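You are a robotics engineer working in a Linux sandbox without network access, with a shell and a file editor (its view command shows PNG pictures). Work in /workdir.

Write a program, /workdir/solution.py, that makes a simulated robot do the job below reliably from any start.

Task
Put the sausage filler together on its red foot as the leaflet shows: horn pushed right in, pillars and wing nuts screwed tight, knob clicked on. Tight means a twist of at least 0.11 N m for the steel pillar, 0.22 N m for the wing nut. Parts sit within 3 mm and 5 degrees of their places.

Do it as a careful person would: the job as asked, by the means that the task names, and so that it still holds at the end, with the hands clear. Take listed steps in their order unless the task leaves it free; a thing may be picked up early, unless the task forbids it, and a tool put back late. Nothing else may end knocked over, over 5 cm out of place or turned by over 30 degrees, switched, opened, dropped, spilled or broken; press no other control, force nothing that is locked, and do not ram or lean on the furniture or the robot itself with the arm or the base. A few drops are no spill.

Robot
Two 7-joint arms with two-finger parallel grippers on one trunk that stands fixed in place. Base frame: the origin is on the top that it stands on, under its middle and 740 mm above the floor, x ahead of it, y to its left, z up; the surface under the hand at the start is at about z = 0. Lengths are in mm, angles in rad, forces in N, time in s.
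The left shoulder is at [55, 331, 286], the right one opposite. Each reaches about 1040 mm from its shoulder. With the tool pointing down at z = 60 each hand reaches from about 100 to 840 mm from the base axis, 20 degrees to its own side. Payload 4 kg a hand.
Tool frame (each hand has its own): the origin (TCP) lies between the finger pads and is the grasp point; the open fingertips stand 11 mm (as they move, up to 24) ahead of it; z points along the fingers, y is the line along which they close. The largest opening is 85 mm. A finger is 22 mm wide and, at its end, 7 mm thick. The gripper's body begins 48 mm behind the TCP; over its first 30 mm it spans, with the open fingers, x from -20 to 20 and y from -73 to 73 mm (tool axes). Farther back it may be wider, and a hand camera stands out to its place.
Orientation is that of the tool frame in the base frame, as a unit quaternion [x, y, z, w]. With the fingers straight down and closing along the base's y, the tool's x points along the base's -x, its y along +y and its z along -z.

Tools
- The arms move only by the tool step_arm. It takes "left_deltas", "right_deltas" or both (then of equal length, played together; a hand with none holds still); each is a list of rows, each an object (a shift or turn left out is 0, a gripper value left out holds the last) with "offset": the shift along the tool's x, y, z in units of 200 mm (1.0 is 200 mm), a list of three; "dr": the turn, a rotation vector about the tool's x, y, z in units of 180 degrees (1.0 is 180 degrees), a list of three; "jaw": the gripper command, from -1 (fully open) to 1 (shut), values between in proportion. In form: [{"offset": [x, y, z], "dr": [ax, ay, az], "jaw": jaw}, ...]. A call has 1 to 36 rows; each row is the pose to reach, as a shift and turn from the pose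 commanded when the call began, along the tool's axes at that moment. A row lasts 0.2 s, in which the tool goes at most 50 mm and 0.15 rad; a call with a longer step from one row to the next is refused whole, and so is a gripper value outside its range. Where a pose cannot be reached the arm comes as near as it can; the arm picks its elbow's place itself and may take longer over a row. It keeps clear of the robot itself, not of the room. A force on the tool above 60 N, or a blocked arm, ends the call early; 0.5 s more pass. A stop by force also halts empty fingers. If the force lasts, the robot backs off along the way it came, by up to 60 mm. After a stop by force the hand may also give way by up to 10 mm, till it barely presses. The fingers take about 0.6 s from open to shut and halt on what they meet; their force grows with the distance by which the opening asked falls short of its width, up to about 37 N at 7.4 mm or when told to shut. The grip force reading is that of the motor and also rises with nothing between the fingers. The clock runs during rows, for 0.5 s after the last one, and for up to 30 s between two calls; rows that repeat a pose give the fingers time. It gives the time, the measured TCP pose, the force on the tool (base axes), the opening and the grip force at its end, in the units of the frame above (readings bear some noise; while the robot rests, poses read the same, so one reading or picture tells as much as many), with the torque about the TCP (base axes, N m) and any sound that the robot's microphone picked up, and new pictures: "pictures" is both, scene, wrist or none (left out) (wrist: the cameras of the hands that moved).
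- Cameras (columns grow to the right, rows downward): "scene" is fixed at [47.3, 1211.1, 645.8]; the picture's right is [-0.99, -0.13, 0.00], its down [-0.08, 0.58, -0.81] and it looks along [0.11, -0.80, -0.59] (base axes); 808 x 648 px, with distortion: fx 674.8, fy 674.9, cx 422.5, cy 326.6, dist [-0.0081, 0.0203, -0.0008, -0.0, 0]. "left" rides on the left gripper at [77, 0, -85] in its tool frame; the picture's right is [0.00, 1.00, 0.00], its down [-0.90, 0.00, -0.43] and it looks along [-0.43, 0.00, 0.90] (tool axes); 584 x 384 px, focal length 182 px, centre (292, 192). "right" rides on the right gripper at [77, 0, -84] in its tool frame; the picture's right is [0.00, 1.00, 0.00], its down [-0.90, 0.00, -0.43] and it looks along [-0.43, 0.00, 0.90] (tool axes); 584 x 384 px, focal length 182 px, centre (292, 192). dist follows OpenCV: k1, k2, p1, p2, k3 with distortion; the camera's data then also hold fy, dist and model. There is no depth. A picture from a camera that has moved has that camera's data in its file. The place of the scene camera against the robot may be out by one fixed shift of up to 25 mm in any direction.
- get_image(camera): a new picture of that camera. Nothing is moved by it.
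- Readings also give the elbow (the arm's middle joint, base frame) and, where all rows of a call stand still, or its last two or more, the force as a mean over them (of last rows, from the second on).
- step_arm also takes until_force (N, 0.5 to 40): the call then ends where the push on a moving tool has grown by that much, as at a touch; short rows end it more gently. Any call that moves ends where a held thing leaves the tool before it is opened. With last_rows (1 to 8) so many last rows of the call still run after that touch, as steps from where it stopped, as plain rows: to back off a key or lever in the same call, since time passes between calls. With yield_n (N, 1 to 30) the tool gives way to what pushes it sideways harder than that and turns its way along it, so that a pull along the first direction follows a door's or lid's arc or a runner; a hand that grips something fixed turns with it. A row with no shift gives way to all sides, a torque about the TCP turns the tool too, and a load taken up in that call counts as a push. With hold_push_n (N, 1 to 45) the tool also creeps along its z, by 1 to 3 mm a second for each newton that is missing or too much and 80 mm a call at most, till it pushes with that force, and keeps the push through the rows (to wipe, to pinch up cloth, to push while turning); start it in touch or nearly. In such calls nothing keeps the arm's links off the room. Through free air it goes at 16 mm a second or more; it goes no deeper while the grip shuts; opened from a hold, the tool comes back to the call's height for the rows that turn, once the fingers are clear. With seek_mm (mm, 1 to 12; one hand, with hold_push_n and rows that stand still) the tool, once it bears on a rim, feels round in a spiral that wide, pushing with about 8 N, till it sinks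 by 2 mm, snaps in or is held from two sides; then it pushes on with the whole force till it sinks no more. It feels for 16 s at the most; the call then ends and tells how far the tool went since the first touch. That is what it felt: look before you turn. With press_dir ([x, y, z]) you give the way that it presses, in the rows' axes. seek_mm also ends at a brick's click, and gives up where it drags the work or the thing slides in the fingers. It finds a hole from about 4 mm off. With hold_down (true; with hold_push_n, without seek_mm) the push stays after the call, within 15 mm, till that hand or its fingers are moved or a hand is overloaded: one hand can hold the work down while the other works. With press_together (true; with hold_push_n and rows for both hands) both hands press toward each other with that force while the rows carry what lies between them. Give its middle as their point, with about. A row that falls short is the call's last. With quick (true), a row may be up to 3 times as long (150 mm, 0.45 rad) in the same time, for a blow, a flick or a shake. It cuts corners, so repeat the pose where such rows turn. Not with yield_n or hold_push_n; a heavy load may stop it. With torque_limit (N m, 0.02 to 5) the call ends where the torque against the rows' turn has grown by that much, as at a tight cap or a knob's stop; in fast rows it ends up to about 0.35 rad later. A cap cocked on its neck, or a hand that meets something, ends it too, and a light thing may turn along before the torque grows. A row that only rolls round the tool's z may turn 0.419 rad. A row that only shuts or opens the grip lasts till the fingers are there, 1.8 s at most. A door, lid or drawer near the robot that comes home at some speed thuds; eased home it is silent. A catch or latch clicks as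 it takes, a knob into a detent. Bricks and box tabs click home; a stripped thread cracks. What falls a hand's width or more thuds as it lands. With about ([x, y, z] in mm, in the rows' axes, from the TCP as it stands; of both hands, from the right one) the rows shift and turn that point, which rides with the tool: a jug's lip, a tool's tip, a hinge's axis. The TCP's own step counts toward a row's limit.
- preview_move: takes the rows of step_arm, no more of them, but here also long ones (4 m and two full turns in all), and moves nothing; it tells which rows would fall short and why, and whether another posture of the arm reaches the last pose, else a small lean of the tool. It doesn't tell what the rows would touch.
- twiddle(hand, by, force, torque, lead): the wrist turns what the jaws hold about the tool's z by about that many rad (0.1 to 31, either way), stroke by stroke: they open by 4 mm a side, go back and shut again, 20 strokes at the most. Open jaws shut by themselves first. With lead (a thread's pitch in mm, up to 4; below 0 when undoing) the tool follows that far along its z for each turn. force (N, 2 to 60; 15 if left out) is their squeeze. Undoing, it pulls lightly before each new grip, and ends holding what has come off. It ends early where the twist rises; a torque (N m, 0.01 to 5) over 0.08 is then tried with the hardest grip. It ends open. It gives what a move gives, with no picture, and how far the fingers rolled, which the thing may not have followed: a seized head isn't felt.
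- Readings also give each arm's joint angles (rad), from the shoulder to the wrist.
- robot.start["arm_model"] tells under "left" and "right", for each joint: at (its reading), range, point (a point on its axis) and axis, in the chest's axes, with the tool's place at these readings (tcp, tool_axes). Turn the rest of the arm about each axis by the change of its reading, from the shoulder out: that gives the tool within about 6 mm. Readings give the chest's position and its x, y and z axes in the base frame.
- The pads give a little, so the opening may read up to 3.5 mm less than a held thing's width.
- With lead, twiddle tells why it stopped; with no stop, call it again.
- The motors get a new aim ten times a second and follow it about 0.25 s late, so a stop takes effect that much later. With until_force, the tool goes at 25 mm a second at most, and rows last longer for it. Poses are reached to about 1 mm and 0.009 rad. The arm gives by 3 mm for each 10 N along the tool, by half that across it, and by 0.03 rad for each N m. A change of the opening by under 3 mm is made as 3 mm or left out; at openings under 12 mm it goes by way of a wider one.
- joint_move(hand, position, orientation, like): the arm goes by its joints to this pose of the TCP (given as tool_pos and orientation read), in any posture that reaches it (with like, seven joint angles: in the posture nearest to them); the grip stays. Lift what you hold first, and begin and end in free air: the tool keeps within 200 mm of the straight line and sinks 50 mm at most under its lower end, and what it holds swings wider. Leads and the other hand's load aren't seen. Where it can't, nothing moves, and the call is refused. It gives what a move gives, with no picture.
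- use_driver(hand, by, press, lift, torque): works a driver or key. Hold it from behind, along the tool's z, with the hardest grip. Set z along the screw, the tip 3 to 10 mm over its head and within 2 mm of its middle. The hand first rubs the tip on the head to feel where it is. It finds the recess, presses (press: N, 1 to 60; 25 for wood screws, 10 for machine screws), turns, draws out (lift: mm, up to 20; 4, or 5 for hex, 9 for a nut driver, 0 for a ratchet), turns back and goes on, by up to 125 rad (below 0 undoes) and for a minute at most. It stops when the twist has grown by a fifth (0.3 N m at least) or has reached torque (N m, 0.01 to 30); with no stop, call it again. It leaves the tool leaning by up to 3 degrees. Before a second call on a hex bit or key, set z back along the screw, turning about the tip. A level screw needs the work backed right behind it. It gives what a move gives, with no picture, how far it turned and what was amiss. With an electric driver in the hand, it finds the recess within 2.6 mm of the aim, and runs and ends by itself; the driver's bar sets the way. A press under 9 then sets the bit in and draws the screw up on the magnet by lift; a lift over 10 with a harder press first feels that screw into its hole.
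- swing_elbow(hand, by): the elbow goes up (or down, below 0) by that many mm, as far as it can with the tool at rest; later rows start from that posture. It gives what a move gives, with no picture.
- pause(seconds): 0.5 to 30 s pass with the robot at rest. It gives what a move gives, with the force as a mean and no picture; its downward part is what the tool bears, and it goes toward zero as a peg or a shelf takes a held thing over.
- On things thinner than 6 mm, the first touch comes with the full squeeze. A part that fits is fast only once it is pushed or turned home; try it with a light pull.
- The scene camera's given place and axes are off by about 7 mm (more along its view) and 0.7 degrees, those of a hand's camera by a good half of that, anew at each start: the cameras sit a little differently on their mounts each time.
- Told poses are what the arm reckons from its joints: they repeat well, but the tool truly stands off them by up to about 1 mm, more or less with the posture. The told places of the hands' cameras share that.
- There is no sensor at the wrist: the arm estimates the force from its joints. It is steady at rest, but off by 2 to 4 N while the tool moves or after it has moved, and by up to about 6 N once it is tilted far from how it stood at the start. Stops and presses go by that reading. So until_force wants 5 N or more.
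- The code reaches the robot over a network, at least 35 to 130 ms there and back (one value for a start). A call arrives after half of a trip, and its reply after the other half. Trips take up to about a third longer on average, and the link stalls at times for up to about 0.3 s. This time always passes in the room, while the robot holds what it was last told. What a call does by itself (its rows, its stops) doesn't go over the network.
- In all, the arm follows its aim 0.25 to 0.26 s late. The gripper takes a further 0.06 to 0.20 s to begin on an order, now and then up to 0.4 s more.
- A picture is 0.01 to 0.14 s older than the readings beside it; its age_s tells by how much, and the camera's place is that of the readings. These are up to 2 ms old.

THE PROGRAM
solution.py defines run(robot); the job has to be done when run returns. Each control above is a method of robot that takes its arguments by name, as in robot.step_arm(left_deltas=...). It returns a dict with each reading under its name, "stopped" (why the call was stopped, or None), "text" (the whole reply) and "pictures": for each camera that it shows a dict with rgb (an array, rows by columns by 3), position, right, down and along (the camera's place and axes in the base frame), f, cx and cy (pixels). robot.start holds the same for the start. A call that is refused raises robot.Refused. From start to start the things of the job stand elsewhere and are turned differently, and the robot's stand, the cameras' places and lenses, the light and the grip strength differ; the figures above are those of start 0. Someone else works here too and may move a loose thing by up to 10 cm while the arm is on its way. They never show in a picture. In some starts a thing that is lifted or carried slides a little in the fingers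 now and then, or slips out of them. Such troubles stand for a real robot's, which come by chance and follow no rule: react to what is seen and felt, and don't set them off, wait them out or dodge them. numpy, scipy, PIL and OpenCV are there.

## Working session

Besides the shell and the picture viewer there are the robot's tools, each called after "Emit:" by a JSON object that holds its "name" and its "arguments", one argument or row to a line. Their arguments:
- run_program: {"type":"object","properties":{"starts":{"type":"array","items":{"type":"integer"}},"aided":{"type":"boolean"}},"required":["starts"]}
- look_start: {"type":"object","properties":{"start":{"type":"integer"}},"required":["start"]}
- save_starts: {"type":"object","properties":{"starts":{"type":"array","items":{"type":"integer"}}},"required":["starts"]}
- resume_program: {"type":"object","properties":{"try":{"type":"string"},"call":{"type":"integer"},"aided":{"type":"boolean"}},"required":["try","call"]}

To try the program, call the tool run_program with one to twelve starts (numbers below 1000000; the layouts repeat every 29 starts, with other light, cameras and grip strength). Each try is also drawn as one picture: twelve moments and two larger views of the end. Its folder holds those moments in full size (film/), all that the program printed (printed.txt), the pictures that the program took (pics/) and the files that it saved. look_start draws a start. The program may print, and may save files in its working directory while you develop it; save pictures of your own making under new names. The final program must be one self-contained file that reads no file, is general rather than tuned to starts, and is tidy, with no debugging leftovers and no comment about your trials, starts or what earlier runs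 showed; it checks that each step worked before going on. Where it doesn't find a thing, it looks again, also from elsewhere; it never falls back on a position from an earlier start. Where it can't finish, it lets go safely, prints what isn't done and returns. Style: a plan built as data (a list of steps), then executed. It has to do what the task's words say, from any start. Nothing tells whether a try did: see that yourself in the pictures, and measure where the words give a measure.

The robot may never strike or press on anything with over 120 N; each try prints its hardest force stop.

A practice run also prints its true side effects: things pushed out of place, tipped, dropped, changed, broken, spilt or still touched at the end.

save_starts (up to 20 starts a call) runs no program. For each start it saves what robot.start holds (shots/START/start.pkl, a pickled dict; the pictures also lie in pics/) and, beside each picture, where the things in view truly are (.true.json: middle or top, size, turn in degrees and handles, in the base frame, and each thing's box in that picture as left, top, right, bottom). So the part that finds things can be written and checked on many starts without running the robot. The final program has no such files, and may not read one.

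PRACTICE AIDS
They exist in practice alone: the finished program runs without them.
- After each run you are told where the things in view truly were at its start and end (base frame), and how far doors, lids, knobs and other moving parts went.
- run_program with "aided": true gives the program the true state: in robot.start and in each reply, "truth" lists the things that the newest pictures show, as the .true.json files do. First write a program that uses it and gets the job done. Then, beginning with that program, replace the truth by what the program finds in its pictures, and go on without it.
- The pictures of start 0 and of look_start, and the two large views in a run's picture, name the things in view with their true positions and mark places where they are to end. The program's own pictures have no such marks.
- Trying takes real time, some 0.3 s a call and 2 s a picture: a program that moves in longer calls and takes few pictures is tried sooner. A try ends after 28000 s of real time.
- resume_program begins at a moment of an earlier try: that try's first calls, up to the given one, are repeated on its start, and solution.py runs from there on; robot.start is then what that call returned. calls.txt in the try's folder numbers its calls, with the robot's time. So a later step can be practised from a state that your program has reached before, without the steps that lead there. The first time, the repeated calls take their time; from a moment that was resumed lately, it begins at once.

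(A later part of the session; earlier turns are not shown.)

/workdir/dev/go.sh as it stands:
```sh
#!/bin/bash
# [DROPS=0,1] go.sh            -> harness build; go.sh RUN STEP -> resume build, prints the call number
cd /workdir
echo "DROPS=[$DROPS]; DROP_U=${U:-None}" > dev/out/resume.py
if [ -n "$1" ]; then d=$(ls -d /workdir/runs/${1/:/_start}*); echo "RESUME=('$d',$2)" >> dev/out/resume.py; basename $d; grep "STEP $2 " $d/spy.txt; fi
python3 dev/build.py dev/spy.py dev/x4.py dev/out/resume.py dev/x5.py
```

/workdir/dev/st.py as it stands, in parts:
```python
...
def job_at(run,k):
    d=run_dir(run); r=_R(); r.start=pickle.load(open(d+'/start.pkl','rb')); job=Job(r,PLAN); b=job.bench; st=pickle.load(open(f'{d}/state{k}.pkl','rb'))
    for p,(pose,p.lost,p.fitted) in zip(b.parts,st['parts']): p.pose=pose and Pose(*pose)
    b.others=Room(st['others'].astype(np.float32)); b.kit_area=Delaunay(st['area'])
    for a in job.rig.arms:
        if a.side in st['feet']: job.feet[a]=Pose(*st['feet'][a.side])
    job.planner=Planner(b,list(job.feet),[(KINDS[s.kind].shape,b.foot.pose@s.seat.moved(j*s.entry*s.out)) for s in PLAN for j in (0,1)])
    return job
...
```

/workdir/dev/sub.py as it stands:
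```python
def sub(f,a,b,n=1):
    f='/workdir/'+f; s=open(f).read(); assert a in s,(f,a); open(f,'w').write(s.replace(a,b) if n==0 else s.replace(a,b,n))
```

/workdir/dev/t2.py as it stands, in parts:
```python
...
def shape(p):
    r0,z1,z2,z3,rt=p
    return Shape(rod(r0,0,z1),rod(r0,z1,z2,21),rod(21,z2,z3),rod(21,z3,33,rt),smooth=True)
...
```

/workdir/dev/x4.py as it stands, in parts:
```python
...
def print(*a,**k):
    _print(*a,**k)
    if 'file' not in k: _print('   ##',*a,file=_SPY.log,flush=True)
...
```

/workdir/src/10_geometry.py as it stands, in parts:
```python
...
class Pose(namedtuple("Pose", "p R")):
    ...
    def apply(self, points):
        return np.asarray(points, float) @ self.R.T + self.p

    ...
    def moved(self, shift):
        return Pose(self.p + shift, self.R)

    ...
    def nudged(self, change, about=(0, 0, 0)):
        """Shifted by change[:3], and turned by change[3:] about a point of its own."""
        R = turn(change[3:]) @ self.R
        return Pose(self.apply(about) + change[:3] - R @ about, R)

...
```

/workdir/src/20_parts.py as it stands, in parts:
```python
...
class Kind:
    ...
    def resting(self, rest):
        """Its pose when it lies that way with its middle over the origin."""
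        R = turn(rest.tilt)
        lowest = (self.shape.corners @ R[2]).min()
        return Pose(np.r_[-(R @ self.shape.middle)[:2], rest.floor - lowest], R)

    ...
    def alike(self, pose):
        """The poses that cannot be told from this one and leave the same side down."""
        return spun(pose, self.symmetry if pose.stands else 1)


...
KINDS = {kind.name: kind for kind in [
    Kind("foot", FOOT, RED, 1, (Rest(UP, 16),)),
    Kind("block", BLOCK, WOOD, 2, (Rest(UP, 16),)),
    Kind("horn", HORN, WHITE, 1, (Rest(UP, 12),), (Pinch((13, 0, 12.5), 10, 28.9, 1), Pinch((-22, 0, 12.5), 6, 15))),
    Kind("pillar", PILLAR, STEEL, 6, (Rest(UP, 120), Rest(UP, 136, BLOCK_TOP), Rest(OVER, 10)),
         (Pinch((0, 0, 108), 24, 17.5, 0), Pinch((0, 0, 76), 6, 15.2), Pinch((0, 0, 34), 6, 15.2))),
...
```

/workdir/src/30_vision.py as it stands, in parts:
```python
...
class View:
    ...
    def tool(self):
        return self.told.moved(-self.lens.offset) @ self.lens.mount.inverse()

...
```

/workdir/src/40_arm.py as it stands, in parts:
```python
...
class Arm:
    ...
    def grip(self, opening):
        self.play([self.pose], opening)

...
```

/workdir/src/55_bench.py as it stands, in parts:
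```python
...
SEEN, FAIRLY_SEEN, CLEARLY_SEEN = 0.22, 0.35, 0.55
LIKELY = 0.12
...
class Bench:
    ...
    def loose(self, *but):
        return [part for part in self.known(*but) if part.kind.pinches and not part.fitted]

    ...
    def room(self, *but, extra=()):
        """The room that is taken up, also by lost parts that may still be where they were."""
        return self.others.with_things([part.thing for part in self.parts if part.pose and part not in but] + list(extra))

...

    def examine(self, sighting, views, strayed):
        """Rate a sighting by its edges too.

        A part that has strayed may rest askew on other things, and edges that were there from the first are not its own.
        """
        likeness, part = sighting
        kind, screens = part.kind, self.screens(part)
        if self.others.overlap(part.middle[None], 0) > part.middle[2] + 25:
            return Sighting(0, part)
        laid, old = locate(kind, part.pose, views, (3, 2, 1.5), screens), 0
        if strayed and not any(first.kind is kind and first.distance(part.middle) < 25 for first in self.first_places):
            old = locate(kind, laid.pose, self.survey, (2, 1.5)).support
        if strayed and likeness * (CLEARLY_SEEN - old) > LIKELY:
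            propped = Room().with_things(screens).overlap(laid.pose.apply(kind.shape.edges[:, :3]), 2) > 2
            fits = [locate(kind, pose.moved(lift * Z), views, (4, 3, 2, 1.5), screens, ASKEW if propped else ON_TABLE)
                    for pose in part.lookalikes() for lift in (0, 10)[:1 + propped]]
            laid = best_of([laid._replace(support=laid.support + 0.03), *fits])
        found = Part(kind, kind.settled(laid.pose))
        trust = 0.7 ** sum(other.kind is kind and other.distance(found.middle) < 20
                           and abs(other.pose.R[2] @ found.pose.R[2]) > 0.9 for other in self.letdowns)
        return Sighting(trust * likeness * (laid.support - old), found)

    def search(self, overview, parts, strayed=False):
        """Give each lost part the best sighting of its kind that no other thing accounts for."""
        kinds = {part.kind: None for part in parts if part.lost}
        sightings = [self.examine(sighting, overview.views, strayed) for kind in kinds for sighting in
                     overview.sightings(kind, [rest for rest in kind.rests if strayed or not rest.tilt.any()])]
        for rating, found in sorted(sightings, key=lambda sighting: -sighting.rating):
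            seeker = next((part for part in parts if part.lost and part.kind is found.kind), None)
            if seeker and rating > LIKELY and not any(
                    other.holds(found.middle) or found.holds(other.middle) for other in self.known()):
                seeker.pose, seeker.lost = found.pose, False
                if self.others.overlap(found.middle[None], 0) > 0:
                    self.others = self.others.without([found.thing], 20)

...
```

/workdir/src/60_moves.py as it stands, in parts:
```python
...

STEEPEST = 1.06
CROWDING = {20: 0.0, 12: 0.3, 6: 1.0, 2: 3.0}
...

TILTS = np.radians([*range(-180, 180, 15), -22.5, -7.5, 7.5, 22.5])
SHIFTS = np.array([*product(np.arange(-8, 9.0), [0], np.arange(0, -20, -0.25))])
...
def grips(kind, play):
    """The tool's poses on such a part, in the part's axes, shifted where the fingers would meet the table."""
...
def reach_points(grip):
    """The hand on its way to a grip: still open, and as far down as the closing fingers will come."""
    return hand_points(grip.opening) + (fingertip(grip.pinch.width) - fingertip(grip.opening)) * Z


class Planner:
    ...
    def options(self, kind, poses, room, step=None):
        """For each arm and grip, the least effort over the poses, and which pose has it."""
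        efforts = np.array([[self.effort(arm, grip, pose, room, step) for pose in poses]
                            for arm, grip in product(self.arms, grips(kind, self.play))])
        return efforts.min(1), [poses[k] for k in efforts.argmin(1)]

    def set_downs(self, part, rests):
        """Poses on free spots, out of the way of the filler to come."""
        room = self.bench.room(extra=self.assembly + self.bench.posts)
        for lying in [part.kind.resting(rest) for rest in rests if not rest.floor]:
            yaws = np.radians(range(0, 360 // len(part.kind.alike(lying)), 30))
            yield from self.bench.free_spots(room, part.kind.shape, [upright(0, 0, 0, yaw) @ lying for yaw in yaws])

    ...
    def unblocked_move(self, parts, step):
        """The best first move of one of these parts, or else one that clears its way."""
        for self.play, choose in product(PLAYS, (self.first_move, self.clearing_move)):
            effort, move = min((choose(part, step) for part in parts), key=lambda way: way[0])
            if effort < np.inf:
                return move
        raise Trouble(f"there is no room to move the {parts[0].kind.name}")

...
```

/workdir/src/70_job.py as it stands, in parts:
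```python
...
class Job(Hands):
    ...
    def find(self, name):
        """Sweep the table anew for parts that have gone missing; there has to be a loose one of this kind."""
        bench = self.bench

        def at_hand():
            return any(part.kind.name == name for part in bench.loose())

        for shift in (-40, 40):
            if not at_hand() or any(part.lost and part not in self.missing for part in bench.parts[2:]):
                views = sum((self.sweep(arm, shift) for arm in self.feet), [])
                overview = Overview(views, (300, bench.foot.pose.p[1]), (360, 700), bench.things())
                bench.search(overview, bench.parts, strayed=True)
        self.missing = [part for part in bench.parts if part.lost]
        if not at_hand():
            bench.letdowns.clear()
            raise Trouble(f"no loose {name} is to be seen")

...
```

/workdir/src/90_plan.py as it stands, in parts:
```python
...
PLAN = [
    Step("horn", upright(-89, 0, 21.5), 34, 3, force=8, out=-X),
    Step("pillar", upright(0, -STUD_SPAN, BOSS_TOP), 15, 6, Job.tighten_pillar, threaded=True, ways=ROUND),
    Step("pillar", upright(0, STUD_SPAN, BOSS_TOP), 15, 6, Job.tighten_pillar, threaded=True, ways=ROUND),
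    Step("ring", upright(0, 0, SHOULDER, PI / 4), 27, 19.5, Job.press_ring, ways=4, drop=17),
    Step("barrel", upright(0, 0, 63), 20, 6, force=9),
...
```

```bash
cd /workdir && cat > dev/t9.py <<'EOF'
from st import *
import time
job=job_at('064:112',10)
k=job.bench.parts[-1]; kind=k.kind; k.pose=kind.resting(kind.rests[1]).moved([351,-140.4,0])
pl=job.planner; room=job.bench.room(k,extra=job.bench.posts)
G=grips(kind,12); tl=np.array([round(np.degrees(g.tilt)) for a in pl.arms for g in G]); sd=np.array([a.side[0] for a in pl.arms for g in G])
def show(e): return {f'{s}{t}':round(float(e[(tl==t)&(sd==s)].min()),1) for s in 'lr' for t in sorted(set(tl)) if e[(tl==t)&(sd==s)].min()<np.inf}
taking,_=pl.options(kind,kind.alike(k.pose),room); print(show(taking))
for i,g in enumerate(G):
    if round(np.degrees(g.tilt))==120: print(i,g.tool.p.round(1),g.tool.R[:,2].round(2),g.tool.R[:,0].round(2),taking[i+len(G)],[ (lambda t:(round(t.R[2,2],2),round(t.R[2,0],2),round(t.apply(reach_points(g))[:,2].min(),1)))(kind.resting(r)@g.tool) for r in kind.rests])
for pose in pl.set_downs(k,kind.rests):
    e,_=pl.options(kind,kind.alike(pose),room)
    if pose.stands or (e+taking).min()<np.inf or e[tl>=120].min()<np.inf: print(pose.p.round(),round(pose.R[2,2],2),round(np.degrees(pose.yaw)),(e+taking).min().round(1),{a:b for a,b in show(e).items() if int(a[1:])>=120})
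EOF
cd dev && python3 t9.py
```

```text
{'r120': 6.9, 'r135': 2.6, 'r150': 1.5, 'r165': 1.1}
4 [-12.6   0.   17.2] [0.87 0.   0.5 ] [ 0.5   0.   -0.87] inf [(np.float64(0.5), np.float64(-0.87), np.float64(-213.8)), (np.float64(-0.5), np.float64(0.87), np.float64(-4.8)), (np.float64(-0.6), np.float64(-0.8), np.float64(0.0))]
5 [-12.4   0.   10.4] [0.87 0.   0.5 ] [ 0.5   0.   -0.87] 6.8977977502455525 [(np.float64(0.5), np.float64(-0.87), np.float64(-220.6)), (np.float64(-0.5), np.float64(0.87), np.float64(2.0)), (np.float64(-0.6), np.float64(-0.8), np.float64(-2.8))]
18 [12.4  0.  10.4] [-0.87  0.    0.5 ] [0.5  0.   0.87] inf [(np.float64(0.5), np.float64(0.87), np.float64(-220.6)), (np.float64(-0.5), np.float64(-0.87), np.float64(-23.5)), (np.float64(0.99), np.float64(-0.12), np.float64(-357.4))]
30 [12.4 -0.  10.4] [-0.87  0.    0.5 ] [-0.5   0.   -0.87] 6.8977977502455525 [(np.float64(0.5), np.float64(-0.87), np.float64(-220.6)), (np.float64(-0.5), np.float64(0.87), np.float64(2.0)), (np.float64(0.99), np.float64(0.12), np.float64(-357.4))]
43 [-12.6   0.   17.2] [ 0.87 -0.    0.5 ] [-0.5   0.    0.87] inf [(np.float64(0.5), np.float64(0.87), np.float64(-213.8)), (np.float64(-0.5), np.float64(-0.87), np.float64(-30.3)), (np.float64(-0.6), np.float64(0.8), np.float64(9.0))]
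44 [-12.4   0.   10.4] [ 0.87 -0.    0.5 ] [-0.5   0.    0.87] inf [(np.float64(0.5), np.float64(0.87), np.float64(-220.6)), (np.float64(-0.5), np.float64(-0.87), np.float64(-23.5)), (np.float64(-0.6), np.float64(0.8), np.float64(6.1))]
[ 220. -240.    0.] 1.0 0 inf {}
[220. 250.   0.] 1.0 0 inf {}
[ 310. -260.    0.] 1.0 0 inf {}
[200. 160.   0.] 1.0 0 inf {}
[310. 240.   0.] 1.0 0 inf {}
[400. 250.   0.] 1.0 0 inf {}
[ 220. -240.   33.] -1.0 0 2.7 {'l120': 4.8, 'l135': 2.6, 'l150': 1.2, 'l165': 0.3, 'l180': 0.0, 'r120': 5.9, 'r135': 2.8, 'r150': 1.2, 'r165': 1.7}
[220. 250.  33.] -1.0 0 1.4 {'l120': 8.7, 'l135': 3.1, 'l150': 1.3, 'l165': 1.8, 'r120': 4.8, 'r135': 2.6, 'r150': 1.2, 'r165': 0.3, 'r180': 0.0}
[ 310. -260.   33.] -1.0 0 1.4 {'l120': 4.8, 'l135': 2.6, 'l150': 1.2, 'l165': 0.3, 'l180': 1.5, 'r120': 5.4, 'r135': 2.9, 'r150': 1.2, 'r165': 0.3}
[200. 160.  33.] -1.0 0 1.4 {'l135': 2.7, 'l150': 1.2, 'l165': 1.2, 'r135': 2.6, 'r150': 1.2, 'r165': 0.3, 'r180': 0.0}
[310. 240.  33.] -1.0 0 1.4 {'l120': 6.9, 'l135': 3.0, 'l150': 1.2, 'l165': 0.3, 'r120': 4.5, 'r135': 2.6, 'r150': 1.2, 'r165': 0.3, 'r180': 0.4}
[400. 250.  33.] -1.0 0 1.4 {'l135': 4.6, 'l150': 1.2, 'l165': 0.3, 'l180': 0.6, 'r120': 5.3, 'r135': 2.6, 'r150': 1.2, 'r165': 0.3}
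[ 233. -232.   13.] 0.39 -150 inf {'l120': 3.6}
[233. 243.  13.] 0.39 150 inf {'r120': 3.6}
[215. 160.  13.] 0.39 180 inf {'r120': 5.1}
[ 323. -252.   13.] 0.39 -150 inf {'l120': 6.7}
[ 318. -247.   13.] 0.39 -120 inf {'l120': 3.6}
[ 297. -252.   13.] 0.39 -30 inf {'l120': 4.8}
[297. 233.  13.] 0.39 30 inf {'r120': 4.8}
[318. 227.  13.] 0.39 120 inf {'r120': 3.6}
[387. 243.  13.] 0.39 30 inf {'r120': 4.1}
[400. 235.  13.] 0.39 90 inf {'l120': 7.8, 'r120': 7.0}
```

```bash
cd /workdir && cat > dev/chain.py <<'EOF'
# every rest of every kind, at a few open places: is there a chain of moves to the seat?
from st import *
import time
run=sys.argv[1]; only=sys.argv[2:] 
for k,step in enumerate(PLAN):
    if k and PLAN[k-1].kind==step.kind or only and step.kind not in only: continue
    for ri,rest in enumerate(KINDS[step.kind].rests):
        if ri==0 or rest.floor: continue
        for yaw in (0.3,2.0):
            job=job_at(run,k); pl=job.planner
            part=[p for p in job.bench.loose() if p.kind.name==step.kind][0]; kind=part.kind
            part.pose=list(pl.set_downs(part,[rest]))[0]; part.pose=part.pose.nudged(np.r_[0,0,0,yaw*Z],kind.shape.middle)
            out=[]; t=time.time()
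            for _ in range(6):
                try: m=pl.unblocked_move([part],step)
                except Trouble: out.append('NO'); break
                out.append(f"{m.part.kind.name[:2]}:{m.arm.side[0]}{np.degrees(m.grip.tilt):.0f}>{np.degrees(np.arccos(np.clip(m.end.R[2,2],-1,1))):.0f}"); m.part.pose=m.end
                if m.fits: break
            print(step.kind,ri,yaw,out,f'{time.time()-t:.0f}s',flush=True)
EOF
cd dev && python3 chain.py 064:112
```

```text
pillar 2 0.3 ['pi:l60>0', 'pi:l0>0'] 3s
pillar 2 2.0 ['pi:r105>90', 'pi:r45>0', 'pi:r0>0'] 5s
barrel 1 0.3 ['ba:l45>0', 'ba:l0>0'] 3s
barrel 1 2.0 ['ba:r90>90', 'ba:l45>0', 'ba:l0>0'] 6s
piston 1 0.3 ['pi:l60>0', 'pi:l0>0'] 3s
piston 1 2.0 ['pi:r105>99', 'pi:l60>0', 'pi:l0>0'] 6s
nut 1 0.3 ['nu:r60>0', 'nu:l0>0'] 7s
nut 1 2.0 ['nu:r105>90', 'nu:r30>0', 'nu:l0>0'] 13s
nut 2 0.3 ['nu:r150>90', 'nu:r45>0', 'nu:r0>0'] 13s
nut 2 2.0 ['nu:r135>90', 'nu:r30>0', 'nu:l0>0'] 13s
buffer 1 0.3 ['bu:r90>90', 'bu:r30>0'] 6s
buffer 1 2.0 ['bu:r90>90', 'bu:r30>0'] 6s
knob 1 0.3 ['NO'] 6s
knob 1 2.0 ['NO'] 6s
knob 2 0.3 ['kn:r75>67', 'kn:l22>0'] 6s
knob 2 2.0 ['kn:r75>67', 'kn:l22>0'] 6s
```

```bash
cd /workdir && cat > dev/p.py <<'EOF'
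from sub import sub
sub('src/60_moves.py','STEEPEST = 1.06','STEEPEST = 1.14')
sub('src/60_moves.py','[*range(-180, 180, 15), -22.5, -7.5, 7.5, 22.5]','[*range(-180, 180, 15), -115, -22.5, -7.5, 7.5, 22.5, 115]')
EOF
PYTHONPATH=dev python3 dev/p.py; cd dev; sed -i 's/==120:/==115:/; s/>=120/>=115/g' t9.py; python3 t9.py | head -24; python3 chain.py 064:112 knob;  python3 chain.py 063:109 knob; python3 chain.py 063:106 knob
```

```text
{'r115': 6.9, 'r120': 6.9, 'r135': 2.6, 'r150': 1.5, 'r165': 1.1}
22 [-13.2   0.   18.3] [0.91 0.   0.42] [ 0.42  0.   -0.91] inf [(np.float64(0.42), np.float64(-0.91), np.float64(-187.3)), (np.float64(-0.42), np.float64(0.91), np.float64(-4.6)), (np.float64(-0.67), np.float64(-0.74), np.float64(9.1))]
23 [-13.4   0.   11.6] [0.91 0.   0.42] [ 0.42  0.   -0.91] 6.946236214400471 [(np.float64(0.42), np.float64(-0.91), np.float64(-194.1)), (np.float64(-0.42), np.float64(0.91), np.float64(2.1)), (np.float64(-0.67), np.float64(-0.74), np.float64(6.6))]
28 [13.4  0.  11.6] [-0.91  0.    0.42] [0.42 0.   0.91] inf [(np.float64(0.42), np.float64(0.91), np.float64(-194.1)), (np.float64(-0.42), np.float64(-0.91), np.float64(-35.0)), (np.float64(1.0), np.float64(-0.04), np.float64(-355.0))]
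51 [13.4 -0.  11.6] [-0.91  0.    0.42] [-0.42  0.   -0.91] 6.946236214400471 [(np.float64(0.42), np.float64(-0.91), np.float64(-194.1)), (np.float64(-0.42), np.float64(0.91), np.float64(2.1)), (np.float64(1.0), np.float64(0.04), np.float64(-355.0))]
56 [-13.2   0.   18.3] [ 0.91 -0.    0.42] [-0.42  0.    0.91] inf [(np.float64(0.42), np.float64(0.91), np.float64(-187.3)), (np.float64(-0.42), np.float64(-0.91), np.float64(-41.7)), (np.float64(-0.67), np.float64(0.74), np.float64(9.1))]
57 [-13.4   0.   11.6] [ 0.91 -0.    0.42] [-0.42  0.    0.91] inf [(np.float64(0.42), np.float64(0.91), np.float64(-194.1)), (np.float64(-0.42), np.float64(-0.91), np.float64(-35.0)), (np.float64(-0.67), np.float64(0.74), np.float64(6.6))]
[ 220. -240.    0.] 1.0 0 inf {}
[220. 250.   0.] 1.0 0 inf {}
[ 310. -260.    0.] 1.0 0 inf {}
[200. 160.   0.] 1.0 0 inf {}
[310. 240.   0.] 1.0 0 inf {}
[400. 250.   0.] 1.0 0 inf {}
[ 220. -240.   33.] -1.0 0 2.7 {'l115': 8.3, 'l120': 4.8, 'l135': 2.6, 'l150': 1.2, 'l165': 0.3, 'l180': 0.0, 'r115': 9.3, 'r120': 5.9, 'r135': 2.8, 'r150': 1.2, 'r165': 1.7}
[220. 250.  33.] -1.0 0 1.4 {'l120': 8.7, 'l135': 3.1, 'l150': 1.3, 'l165': 1.8, 'r115': 8.4, 'r120': 4.8, 'r135': 2.6, 'r150': 1.2, 'r165': 0.3, 'r180': 0.0}
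[ 310. -260.   33.] -1.0 0 1.4 {'l120': 4.8, 'l135': 2.6, 'l150': 1.2, 'l165': 0.3, 'l180': 1.5, 'r120': 5.4, 'r135': 2.9, 'r150': 1.2, 'r165': 0.3}
[200. 160.  33.] -1.0 0 1.4 {'l135': 2.7, 'l150': 1.2, 'l165': 1.2, 'r135': 2.6, 'r150': 1.2, 'r165': 0.3, 'r180': 0.0}
[310. 240.  33.] -1.0 0 1.4 {'l120': 6.9, 'l135': 3.0, 'l150': 1.2, 'l165': 0.3, 'r120': 4.5, 'r135': 2.6, 'r150': 1.2, 'r165': 0.3, 'r180': 0.4}
[400. 250.  33.] -1.0 0 1.4 {'l115': 6.8, 'l135': 4.6, 'l150': 1.2, 'l165': 0.3, 'l180': 0.6, 'r115': 6.2, 'r120': 5.3, 'r135': 2.6, 'r150': 1.2, 'r165': 0.3}
[ 228. -253.   13.] 0.39 120 inf {'r115': 4.8}
[ 233. -247.   13.] 0.39 150 10.4 {'r115': 3.3}
[ 235. -240.   13.] 0.39 180 10.9 {'r115': 3.9}
[ 233. -232.   13.] 0.39 -150 11.4 {'l115': 3.0, 'l120': 3.6, 'r115': 4.3}
[ 220. -225.   13.] 0.39 -90 10.7 {'r115': 3.6}
knob 1 0.3 ['kn:r115>67', 'kn:l22>0'] 7s
knob 1 2.0 ['kn:r165>180', 'kn:r115>67', 'kn:l22>0'] 10s
knob 2 0.3 ['kn:r75>67', 'kn:l22>0'] 7s
knob 2 2.0 ['kn:r75>67', 'kn:l22>0'] 7s
knob 1 0.3 ['kn:l115>67', 'kn:l22>0'] 4s
knob 1 2.0 ['kn:l115>67', 'kn:l22>0'] 4s
knob 2 0.3 ['kn:l22>0'] 2s
knob 2 2.0 ['kn:l90>67', 'kn:l15>0'] 4s
knob 1 0.3 ['kn:r180>180', 'kn:r115>67', 'kn:r22>0'] 11s
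knob 1 2.0 ['kn:r180>180', 'kn:r115>67', 'kn:r22>0'] 13s
knob 2 0.3 ['kn:r45>0', 'kn:r0>0'] 4s
knob 2 2.0 ['kn:r45>0', 'kn:r0>0'] 4s
```

```bash
cd /workdir; cat dev/spy.py; cat dev/x5.py; grep -n "truth {" runs/064_start112/spy.txt | head -2
```

```text
# ---- dev only ----
import pickle as _pk, time as _tm
class Spy:
    def __init__(s,robot):
        s._r=robot; s.start=robot.start; s.Refused=robot.Refused; s.n=0; s.truth=robot.start.get('truth'); s.log=open('spy.txt','w'); s.t0=_tm.time()
        _pk.dump(robot.start,open('start.pkl','wb'))
    def __getattr__(s,name):
        f=getattr(s._r,name)
        def g(**kw):
            s.n+=1
            try: r=f(**kw)
            except s.Refused as e:
                print(s.n,name,'REFUSED',e,{k:np.round(v,2).tolist() for k,v in kw.items() if k in ('position','like')},file=s.log,flush=True); raise
            if r.get('truth'): s.truth=r['truth']
            h=kw.get('hand') or kw.get('camera') or ('left' if 'left_deltas' in kw else 'right')
            std=('t:','left_','right_','chest','truth')
            extra=' | '.join(l for l in r['text'].split('\n') if not l.startswith(std) and 'joints allow' not in l)
            opts={k:(len(v) if k.endswith('deltas') else v) for k,v in kw.items()}
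            rd=' '.join(f"{k}={r.get(h+'_'+kk)}" for k,kk in (('p','tool_pos'),('F','ft_force'),('T','wrist_torque'),('w','width'),('g','gripper_force'))) if h+'_tool_pos' in r else ''
            q=r.get(h+'_joint angles')
            print(s.n,r.get('t'),name,opts,rd,'q='+','.join(f'{x:.2f}' for x in q) if q else '',extra,file=s.log,flush=True)
            if r.get('pictures'): _pk.dump(r,open(f'r{s.n:04d}.pkl','wb'))
            return r
        return g
def say(*a):
    print(*a); print('   #',*a,file=_SPY.log,flush=True)
np.set_printoptions(precision=2,suppress=True,linewidth=200)

# ---- dev only: let go of parts in mid-air, to practise finding them again ----
_rng=np.random.default_rng(); _dropped=set(); _cur=[None]
_do5=Job.do
def _d5(self,step):
    _cur[0]=[i for i,s in enumerate(PLAN) if s is step][0]
    try: _do5(self,step)
    except Trouble as e:
        if not DROPS: raise
        print('FAILED',e); _nofit.append(1); self.withdraw()
Job.do=_d5
_nofit=[]
_cy=Job.carry_out
def _cy5(self,step):
    if _nofit and _cur[0] in _dropped:
        self.find(step.kind); m=self.planner.next_move(step)
        if m.fits: note('NOFIT ok',vs_truth(step.kind,m.part.pose)); m.part.fitted=True; return True
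    return _cy(self,step)
Job.carry_out=_cy5
if DROPS: PLAN[7:9]=[s._replace(secure=None) for s in PLAN[7:9]]
_co=Hands.carry_over
def _c5(self,pose):
    k=_cur[0]
    if k in DROPS and k not in _dropped:
        _dropped.add(k); arm=self.arm; u=_rng.random() if DROP_U is None else DROP_U
        first,second=Airway(arm,self.bulk(),arm.pose,pose@self.cargo.held.inverse()).lowest(self.bench,self.cargo.part)
        rows=lambda P:[r for a,b in pairwise([arm.pose,*P]) if not np.allclose(a.p,b.p) for r in line(a,b,35)] or [arm.pose]
        if u>0.85:
            _co(self,pose); R=[arm.pose]*2; j=1
        elif u<0.35:
            R=rows(first); j=_rng.integers(len(R))+1
        else:
            arm.follow(first); self.fly_over(second[0]); R=rows(second); j=_rng.integers(len(R))+1
        if j>30: arm.play(R[:j-30]); R=R[j-30:]; j=30
        poses,after=R[:j],(R[j:]+[R[-1]]*3)[:3]
        key=f'{arm.side}_deltas'; pinch=self.cargo.grip.pinch
        note('DROP',self.cargo.part.kind.name,(poses[-1]@self.cargo.held).p)
        self.rig.call('step_arm',**{key:arm.rows(poses)[key]+arm.rows(after,pinch.width+12)[key]})
        arm.grip(pinch.squeeze); raise Trouble('test drop')
    _co(self,pose)
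Hands.carry_over=_c5
_lr=Job.look_round
def _l5(self,point,*a):
    _lr(self,point,*a)
    for t in _SPY.truth or []:
        n=NAME.get(t['name'])
        if n and n==PLAN[_cur[0]].kind: note('truth',t)
Job.look_round=_l5
860:   # truth {'name': 'wooden push knob', 'centre': [350.0, -141.0, 17.0], 'size': [42.0, 42.0, 33.0], 'yaw': -27.0, 'tilt': 180, 'foot_top_z': [0.0, 33.0]}
875:   # truth {'name': 'wooden push knob', 'centre': [350.0, -141.0, 17.0], 'size': [42.0, 42.0, 33.0], 'yaw': -27.0, 'tilt': 180, 'foot_top_z': [0.0, 33.0]}
```

```bash
cd /workdir && cat > dev/ratings.py <<'EOF'
import glob,re,ast,numpy as np
NAME={'white filling horn':'horn','steel pillar':'pillar','orange seal ring':'ring','steel barrel':'barrel','white piston':'piston','red crossbar':'crossbar','wing nut':'nut','rubber buffer':'buffer','wooden push knob':'knob'}
for d in sorted(glob.glob('runs/0[5-9]*_start*')+glob.glob('runs/04[5-9]*_start*')):
    try: L=open(d+'/spy.txt').read().partition('STEP 0')[2].split('\n')
    except: continue
    seen=set()
    for i,l in enumerate(L):
        m=re.search(r'# sightings (\w+) (\[.*)',l)
        if not m: continue
        S=ast.literal_eval(m[2]); T=[]
        for x in L[i+1:i+8]:
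            if x[:1].isdigit(): break
            if '# truth' in x:
                t=ast.literal_eval(x.partition('truth ')[2])
                if NAME.get(t['name'])==m[1]: T.append(t)
        if not T: continue
        good=[(s,t) for s in S for t in T if np.linalg.norm(np.subtract(s[2:4],t['centre'][:2]))<12]
        bad=[s for s in S if not any(s is g[0] for g in good)]
        key=(m[1],tuple(T[0]['centre']))
        if key in seen: continue
        seen.add(key)
        print(d[5:],m[1],'true',[(g[0][:2],g[1].get('tilt')) for g in good[:2]],'false',[b[:2] for b in bad[:2]], '' if good else [(t['centre'],t.get('tilt')) for t in T])
EOF
python3 dev/ratings.py
```

```text
045_start88 pillar true [] false [(0.21, 0.51), (0.18, 0.46)] [([277.0, 185.0, 88.0], 0), ([326.0, 150.0, 88.0], 0)]
046_start61 pillar true [((0.34, 0.75), 86), ((0.32, 0.75), 86)] false [(0.12, 0.47), (0.04, 0.51)] 
046_start61 ring true [] false [(0.0, 0.17), (0.0, 0.16)] [([311.0, 370.0, 70.0], 13)]
046_start62 ring true [] false [(0.02, 0.15), (-0.0, 0.17)] [([310.0, 370.0, 68.0], 13)]
049_start66 pillar true [((0.26, 0.55), 0), ((0.23, 0.58), 0)] false [(0.05, 0.55)] 
049_start66 pillar true [((0.38, 0.68), 0), ((0.33, 0.67), 0)] false [(0.07, 0.51), (0.05, 0.56)] 
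049_start66 ring true [((0.25, 0.37), 0)] false [(0.01, 0.17), (-0.0, 0.17)] 
049_start66 barrel true [((0.35, 0.59), 90)] false [(0.07, 0.43), (0.03, 0.39)] 
049_start66 piston true [] false [(0.07, 0.41), (0.05, 0.35)] [([-237.0, 520.0, -723.0], 100)]
049_start66 nut true [((0.49, 0.79), 0), ((0.44, 0.72), 0)] false [] 
049_start66 nut true [((0.22, 0.69), 90), ((0.09, 0.43), 90)] false [] 
049_start66 buffer true [((0.55, 0.82), 90), ((0.27, 0.74), 90)] false [(0.12, 0.33), (0.06, 0.29)] 
049_start70 pillar true [] false [(0.14, 0.44), (0.11, 0.51)] [([340.0, 227.0, 88.0], 0), ([310.0, 8.0, 106.0], 0)]
049_start70 pillar true [((0.38, 0.71), 90), ((0.37, 0.7), 90)] false [(0.18, 0.46)] 
049_start70 ring true [((0.12, 0.35), 35)] false [(0.0, 0.16), (-0.0, 0.16)] 
051_start102 ring true [] false [(-0.0, 0.18), (-0.0, 0.18)] [([285.0, -133.0, 41.0], 111)]
051_start103 pillar true [((0.31, 0.56), 0), ((0.3, 0.66), 0)] false [(0.06, 0.59)] 
051_start103 ring true [((0.39, 0.58), 180)] false [(0.02, 0.17), (-0.0, 0.19)] 
051_start103 barrel true [] false [(0.07, 0.58), (0.04, 0.19)] [([184.0, -137.0, 45.0], 0)]
051_start89 buffer true [((0.49, 0.79), 0), ((0.14, 0.78), 0)] false [(0.18, 0.32), (0.1, 0.35)] 
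052_start131 crossbar true [((0.53, 0.82), 0)] false [(0.06, 0.39), (0.03, 0.38)] 
052_start93 ring true [((0.3, 0.42), 0)] false [(0.05, 0.17), (0.01, 0.17)] 
052_start93 piston true [((0.5, 0.86), 0)] false [(0.13, 0.4), (0.09, 0.4)] 
052_start93 knob true [((0.34, 0.64), 68), ((0.14, 0.54), 68)] false [(0.04, 0.4)] 
052_start94 crossbar true [((0.58, 0.79), 0)] false [(0.1, 0.56), (0.04, 0.47)] 
052_start94 nut true [((0.45, 0.7), 0), ((0.32, 0.71), 0)] false [(0.06, 0.41)] 
052_start94 buffer true [((0.55, 0.79), 0), ((0.31, 0.8), 0)] false [(0.21, 0.35), (0.02, 0.36)] 
053_start95 ring true [] false [(-0.0, 0.19), (-0.0, 0.18)] [([311.0, 370.0, 70.0], 14)]
053_start96 ring true [] false [(-0.0, 0.22), (-0.0, 0.2)] [([311.0, 170.0, 70.0], 15)]
053_start96 nut true [((0.47, 0.79), 0), ((0.43, 0.75), 0)] false [] 
061_start97 ring true [((0.13, 0.25), 162)] false [(0.04, 0.16), (0.04, 0.14)] 
062_start101 buffer true [((0.43, 0.8), 0), ((0.14, 0.78), 0)] false [(0.03, 0.31), (0.01, 0.32)] 
062_start104 barrel true [((0.49, 0.78), 0)] false [(0.05, 0.51), (0.05, 0.44)] 
063_start106 nut true [((0.21, 0.64), 125), ((0.18, 0.62), 125)] false [(0.01, 0.36)] 
064_start112 knob true [((0.12, 0.32), 180), ((0.05, 0.3), 180)] false [(0.04, 0.35), (0.01, 0.36)] 
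```

```bash
cd /workdir && cat > dev/p.py <<'EOF'
from sub import sub
f='src/55_bench.py'
sub(f,'def examine(self, sighting, views, strayed):','def examine(self, sighting, views, strayed, least):')
sub(f,'if strayed and likeness * (CLEARLY_SEEN - old) > LIKELY:','if strayed and likeness * (CLEARLY_SEEN - old) > least:')
sub(f,'def search(self, overview, parts, strayed=False):','def search(self, overview, parts, strayed=False, least=LIKELY):')
sub(f,'self.examine(sighting, overview.views, strayed) for','self.examine(sighting, overview.views, strayed, least) for')
sub(f,'if seeker and rating > LIKELY and','if seeker and rating > least and')
f='src/70_job.py'
sub(f,'''        for shift in (-40, 40):
            if not at_hand() or''','''        for shift, least in ((-40, LIKELY), (40, LIKELY / 2)):
            if not at_hand() or''')
sub(f,'''                bench.search(overview, bench.parts, strayed=True)
        self.missing''','''                bench.search(overview, bench.parts, strayed=True, least=least)
        self.missing''')
EOF
PYTHONPATH=dev python3 dev/p.py; dev/go.sh; python3 -c "import ast;ast.parse(open('solution.py').read())"
```

```text
(no output)
```

Emit:
{"name": "run_program", "arguments": {
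  "starts": [113,114,115],
  "aided": true
}}

```text
start 113: the program ran to its end; ended at 1618 s after 729 calls; force stops 0; side effects: none; picture: runs/065_start113/film.png
truly, at the start (base frame, mm): orange seal ring middle [169.0, -97.0, 4.0], turned -81.0 degrees; steel barrel middle [325.0, -56.0, 45.0], turned -180.0 degrees; white piston middle [98.0, 228.0, 66.0], turned -96.0 degrees; red crossbar middle [169.0, 99.0, 7.0], turned 98.0 degrees; rubber buffer middle [417.0, 263.0, 7.0], turned 84.0 degrees; white filling horn middle [201.0, 417.0, 13.0], turned -100.0 degrees; steel pillar middle [286.0, 335.0, 88.0], turned -99.0 degrees; steel pillar middle [345.0, 326.0, 88.0], turned -99.0 degrees; wing nut middle [230.0, 481.0, 11.0], turned -81.0 degrees; wing nut middle [329.0, 470.0, 11.0], turned 2.0 degrees; wooden push knob middle [404.0, 35.0, 17.0], turned -129.0 degrees; notched end panel middle [412.0, 625.0, 112.0], turned 90.0 degrees; clear front panel middle [372.0, 625.0, 112.0], turned 90.0 degrees; notched end panel middle [452.0, 625.0, 112.0], turned 90.0 degrees; white back panel middle [332.0, 625.0, 112.0], turned 90.0 degrees; sausage filler leaflet middle [579.0, 175.0, 133.0], turned -94.0 degrees
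truly, at the end (base frame, mm): orange seal ring middle [310.0, 170.0, 59.0], turned 98.0 degrees; steel barrel middle [311.0, 170.0, 108.0], turned 106.0 degrees; white piston middle [311.0, 170.0, 141.0], turned -126.0 degrees; red crossbar middle [310.0, 169.0, 161.0], turned -90.0 degrees; rubber buffer middle [310.0, 170.0, 175.0], turned 70.0 degrees; white filling horn middle [220.0, 170.0, 32.0], turned -90.0 degrees; steel pillar middle [310.0, 232.0, 102.0], turned 134.0 degrees; steel pillar middle [310.0, 108.0, 102.0], turned 134.0 degrees; wing nut middle [310.0, 232.0, 178.0], turned 51.0 degrees; wing nut middle [310.0, 108.0, 178.0], turned 51.0 degrees; wooden push knob middle [311.0, 170.0, 210.0], turned 155.0 degrees; biltong box leaflet middle [202.0, 1015.0, 133.0], turned 90.0 degrees; white back panel middle [332.0, 625.0, 112.0], turned 90.0 degrees; clear front panel middle [372.0, 625.0, 112.0], turned 90.0 degrees; notched end panel middle [412.0, 625.0, 112.0], turned 90.0 degrees; biltong box frame middle [492.0, 895.0, 112.0], turned 90.0 degrees
horn: the crossbar is not where it was
horn: done
pillar: done
pillar: done
ring: done
barrel: done
piston: done
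crossbar: done
nut: done
nut: done
buffer: done
knob: done

start 114: the program ran to its end; ended at 1390 s after 619 calls; force stops 0; side effects: none; picture: runs/065_start114/film.png
truly, at the start (base frame, mm): orange seal ring middle [191.0, -300.0, 4.0], turned -136.0 degrees; steel barrel middle [390.0, -140.0, 45.0], turned -137.0 degrees; white piston middle [106.0, -155.0, 66.0], turned -88.0 degrees; red crossbar middle [156.0, -4.0, 7.0], turned -36.0 degrees; rubber buffer middle [200.0, -187.0, 7.0], turned 45.0 degrees; white filling horn middle [296.0, 102.0, 13.0], turned -96.0 degrees; steel pillar middle [343.0, -15.0, 88.0], turned -100.0 degrees; steel pillar middle [402.0, -26.0, 88.0], turned -100.0 degrees; wing nut middle [164.0, 159.0, 11.0], turned 173.0 degrees; wing nut middle [423.0, 75.0, 11.0], turned -119.0 degrees; wooden push knob middle [330.0, -402.0, 17.0], turned -100.0 degrees; green resistor block middle [364.0, -546.0, 11.0], turned -87.0 degrees; blue link middle [302.0, -547.0, 8.0], turned -87.0 degrees; sausage filler leaflet middle [604.0, -165.0, 133.0], turned -84.0 degrees; blue link middle [357.0, -630.0, 8.0], turned -94.0 degrees; blue link middle [240.0, -545.0, 8.0], turned -94.0 degrees
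truly, at the end (base frame, mm): orange seal ring middle [309.0, -180.0, 59.0], turned -106.0 degrees; steel barrel middle [310.0, -181.0, 108.0], turned 148.0 degrees; white piston middle [310.0, -181.0, 141.0], turned 2.0 degrees; red crossbar middle [310.0, -181.0, 161.0], turned 90.0 degrees; rubber buffer middle [310.0, -181.0, 175.0], turned 17.0 degrees; white filling horn middle [220.0, -180.0, 32.0], turned -90.0 degrees; steel pillar middle [310.0, -242.0, 102.0], turned 30.0 degrees; steel pillar middle [310.0, -118.0, 102.0], turned -166.0 degrees; wing nut middle [310.0, -118.0, 178.0], turned 58.0 degrees; wing nut middle [310.0, -242.0, 178.0], turned -122.0 degrees; wooden push knob middle [310.0, -181.0, 210.0], turned -162.0 degrees; biltong box leaflet middle [202.0, 665.0, 133.0], turned 90.0 degrees; circuit leaflet middle [568.0, -830.0, 133.0], turned -90.0 degrees; blue link middle [235.0, -630.0, 8.0], turned -87.0 degrees; blue link middle [295.0, -627.0, 8.0], turned -89.0 degrees; blue link middle [357.0, -630.0, 8.0], turned -94.0 degrees
horn: done
pillar: done
pillar: done
ring: done
barrel: done
piston: done
crossbar: done
nut: done
nut: done
buffer: done
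knob: done

start 115: the program ran to its end; ended at 3983 s after 2371 calls; force stops 0; side effects: wj panel rack was pushed out of place; picture: runs/065_start115/film.png
truly, at the start (base frame, mm): orange seal ring middle [160.0, -382.0, 4.0], turned 146.0 degrees; steel barrel middle [181.0, 16.0, 45.0], turned -132.0 degrees; white piston middle [110.0, -173.0, 66.0], turned -48.0 degrees; red crossbar middle [113.0, 176.0, 7.0], turned 12.0 degrees; rubber buffer middle [316.0, -232.0, 7.0], turned -101.0 degrees; white filling horn middle [330.0, 246.0, 13.0], turned -68.0 degrees; steel pillar middle [308.0, 131.0, 88.0], turned -119.0 degrees; steel pillar middle [360.0, 101.0, 88.0], turned -119.0 degrees; wing nut middle [131.0, 245.0, 11.0], turned -78.0 degrees; wing nut middle [258.0, 313.0, 11.0], turned 156.0 degrees; wooden push knob middle [292.0, -290.0, 17.0], turned -81.0 degrees; circuit leaflet middle [568.0, -680.0, 133.0], turned -90.0 degrees; blue link middle [357.0, -480.0, 8.0], turned -94.0 degrees; sausage filler leaflet middle [563.0, 32.0, 133.0], turned -99.0 degrees; blue link middle [295.0, -477.0, 8.0], turned -89.0 degrees; green resistor block middle [364.0, -396.0, 11.0], turned -87.0 degrees
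truly, at the end (base frame, mm): orange seal ring middle [309.0, -30.0, 59.0], turned 1.0 degrees; steel barrel middle [219.0, -199.0, 45.0], turned -132.0 degrees; white piston middle [110.0, -173.0, 66.0], turned -48.0 degrees; red crossbar middle [113.0, 176.0, 7.0], turned 12.0 degrees; rubber buffer middle [316.0, -232.0, 7.0], turned -101.0 degrees; white filling horn middle [220.0, -30.0, 32.0], turned -90.0 degrees; steel pillar middle [310.0, -92.0, 102.0], turned -165.0 degrees; steel pillar middle [310.0, 32.0, 102.0], turned -150.0 degrees; wing nut middle [131.0, 245.0, 11.0], turned -78.0 degrees; wing nut middle [258.0, 313.0, 11.0], turned 156.0 degrees; wooden push knob middle [292.0, -290.0, 17.0], turned -81.0 degrees; biltong box leaflet middle [202.0, 815.0, 133.0], turned 90.0 degrees; biltong box frame middle [492.0, 695.0, 112.0], turned 90.0 degrees; white back panel middle [278.0, 508.0, 112.0], turned 90.0 degrees; clear front panel middle [320.0, 509.0, 112.0], turned 90.0 degrees; circuit leaflet middle [568.0, -680.0, 133.0], turned -90.0 degrees
horn: the right arm was held up at [340. 252. 264.]
horn: the pillar is not where it was
horn: something is in the way at [322. 254.  38.]
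horn: something is in the way at [322. 255.  33.]
horn: something is in the way at [320. 257. 257.]
horn: something is in the way at [318. 257. 257.]
horn: the horn does not show in its place
horn: done
pillar: the pillar is not where it was
pillar: the grip on the pillar reads 0.0 mm
pillar: done
pillar: the grip on the pillar reads 18.9 mm
pillar: the pillar is not where it was
pillar: the pillar is not where it was
pillar: done
ring: the ring is not to be felt on the spigot
ring: no loose ring is to be seen
ring: no loose ring is to be seen
ring: no loose ring is to be seen
ring: no loose ring is to be seen
ring: no loose ring is to be seen
ring: no loose ring is to be seen
ring: no loose ring is to be seen
ring: no loose ring is to be seen
ring: no loose ring is to be seen
ring: no loose ring is to be seen
ring: no loose ring is to be seen
Stopped, as the ring could not be fitted. Not done: ring, barrel, piston, crossbar, nut, nut, buffer, knob.
```

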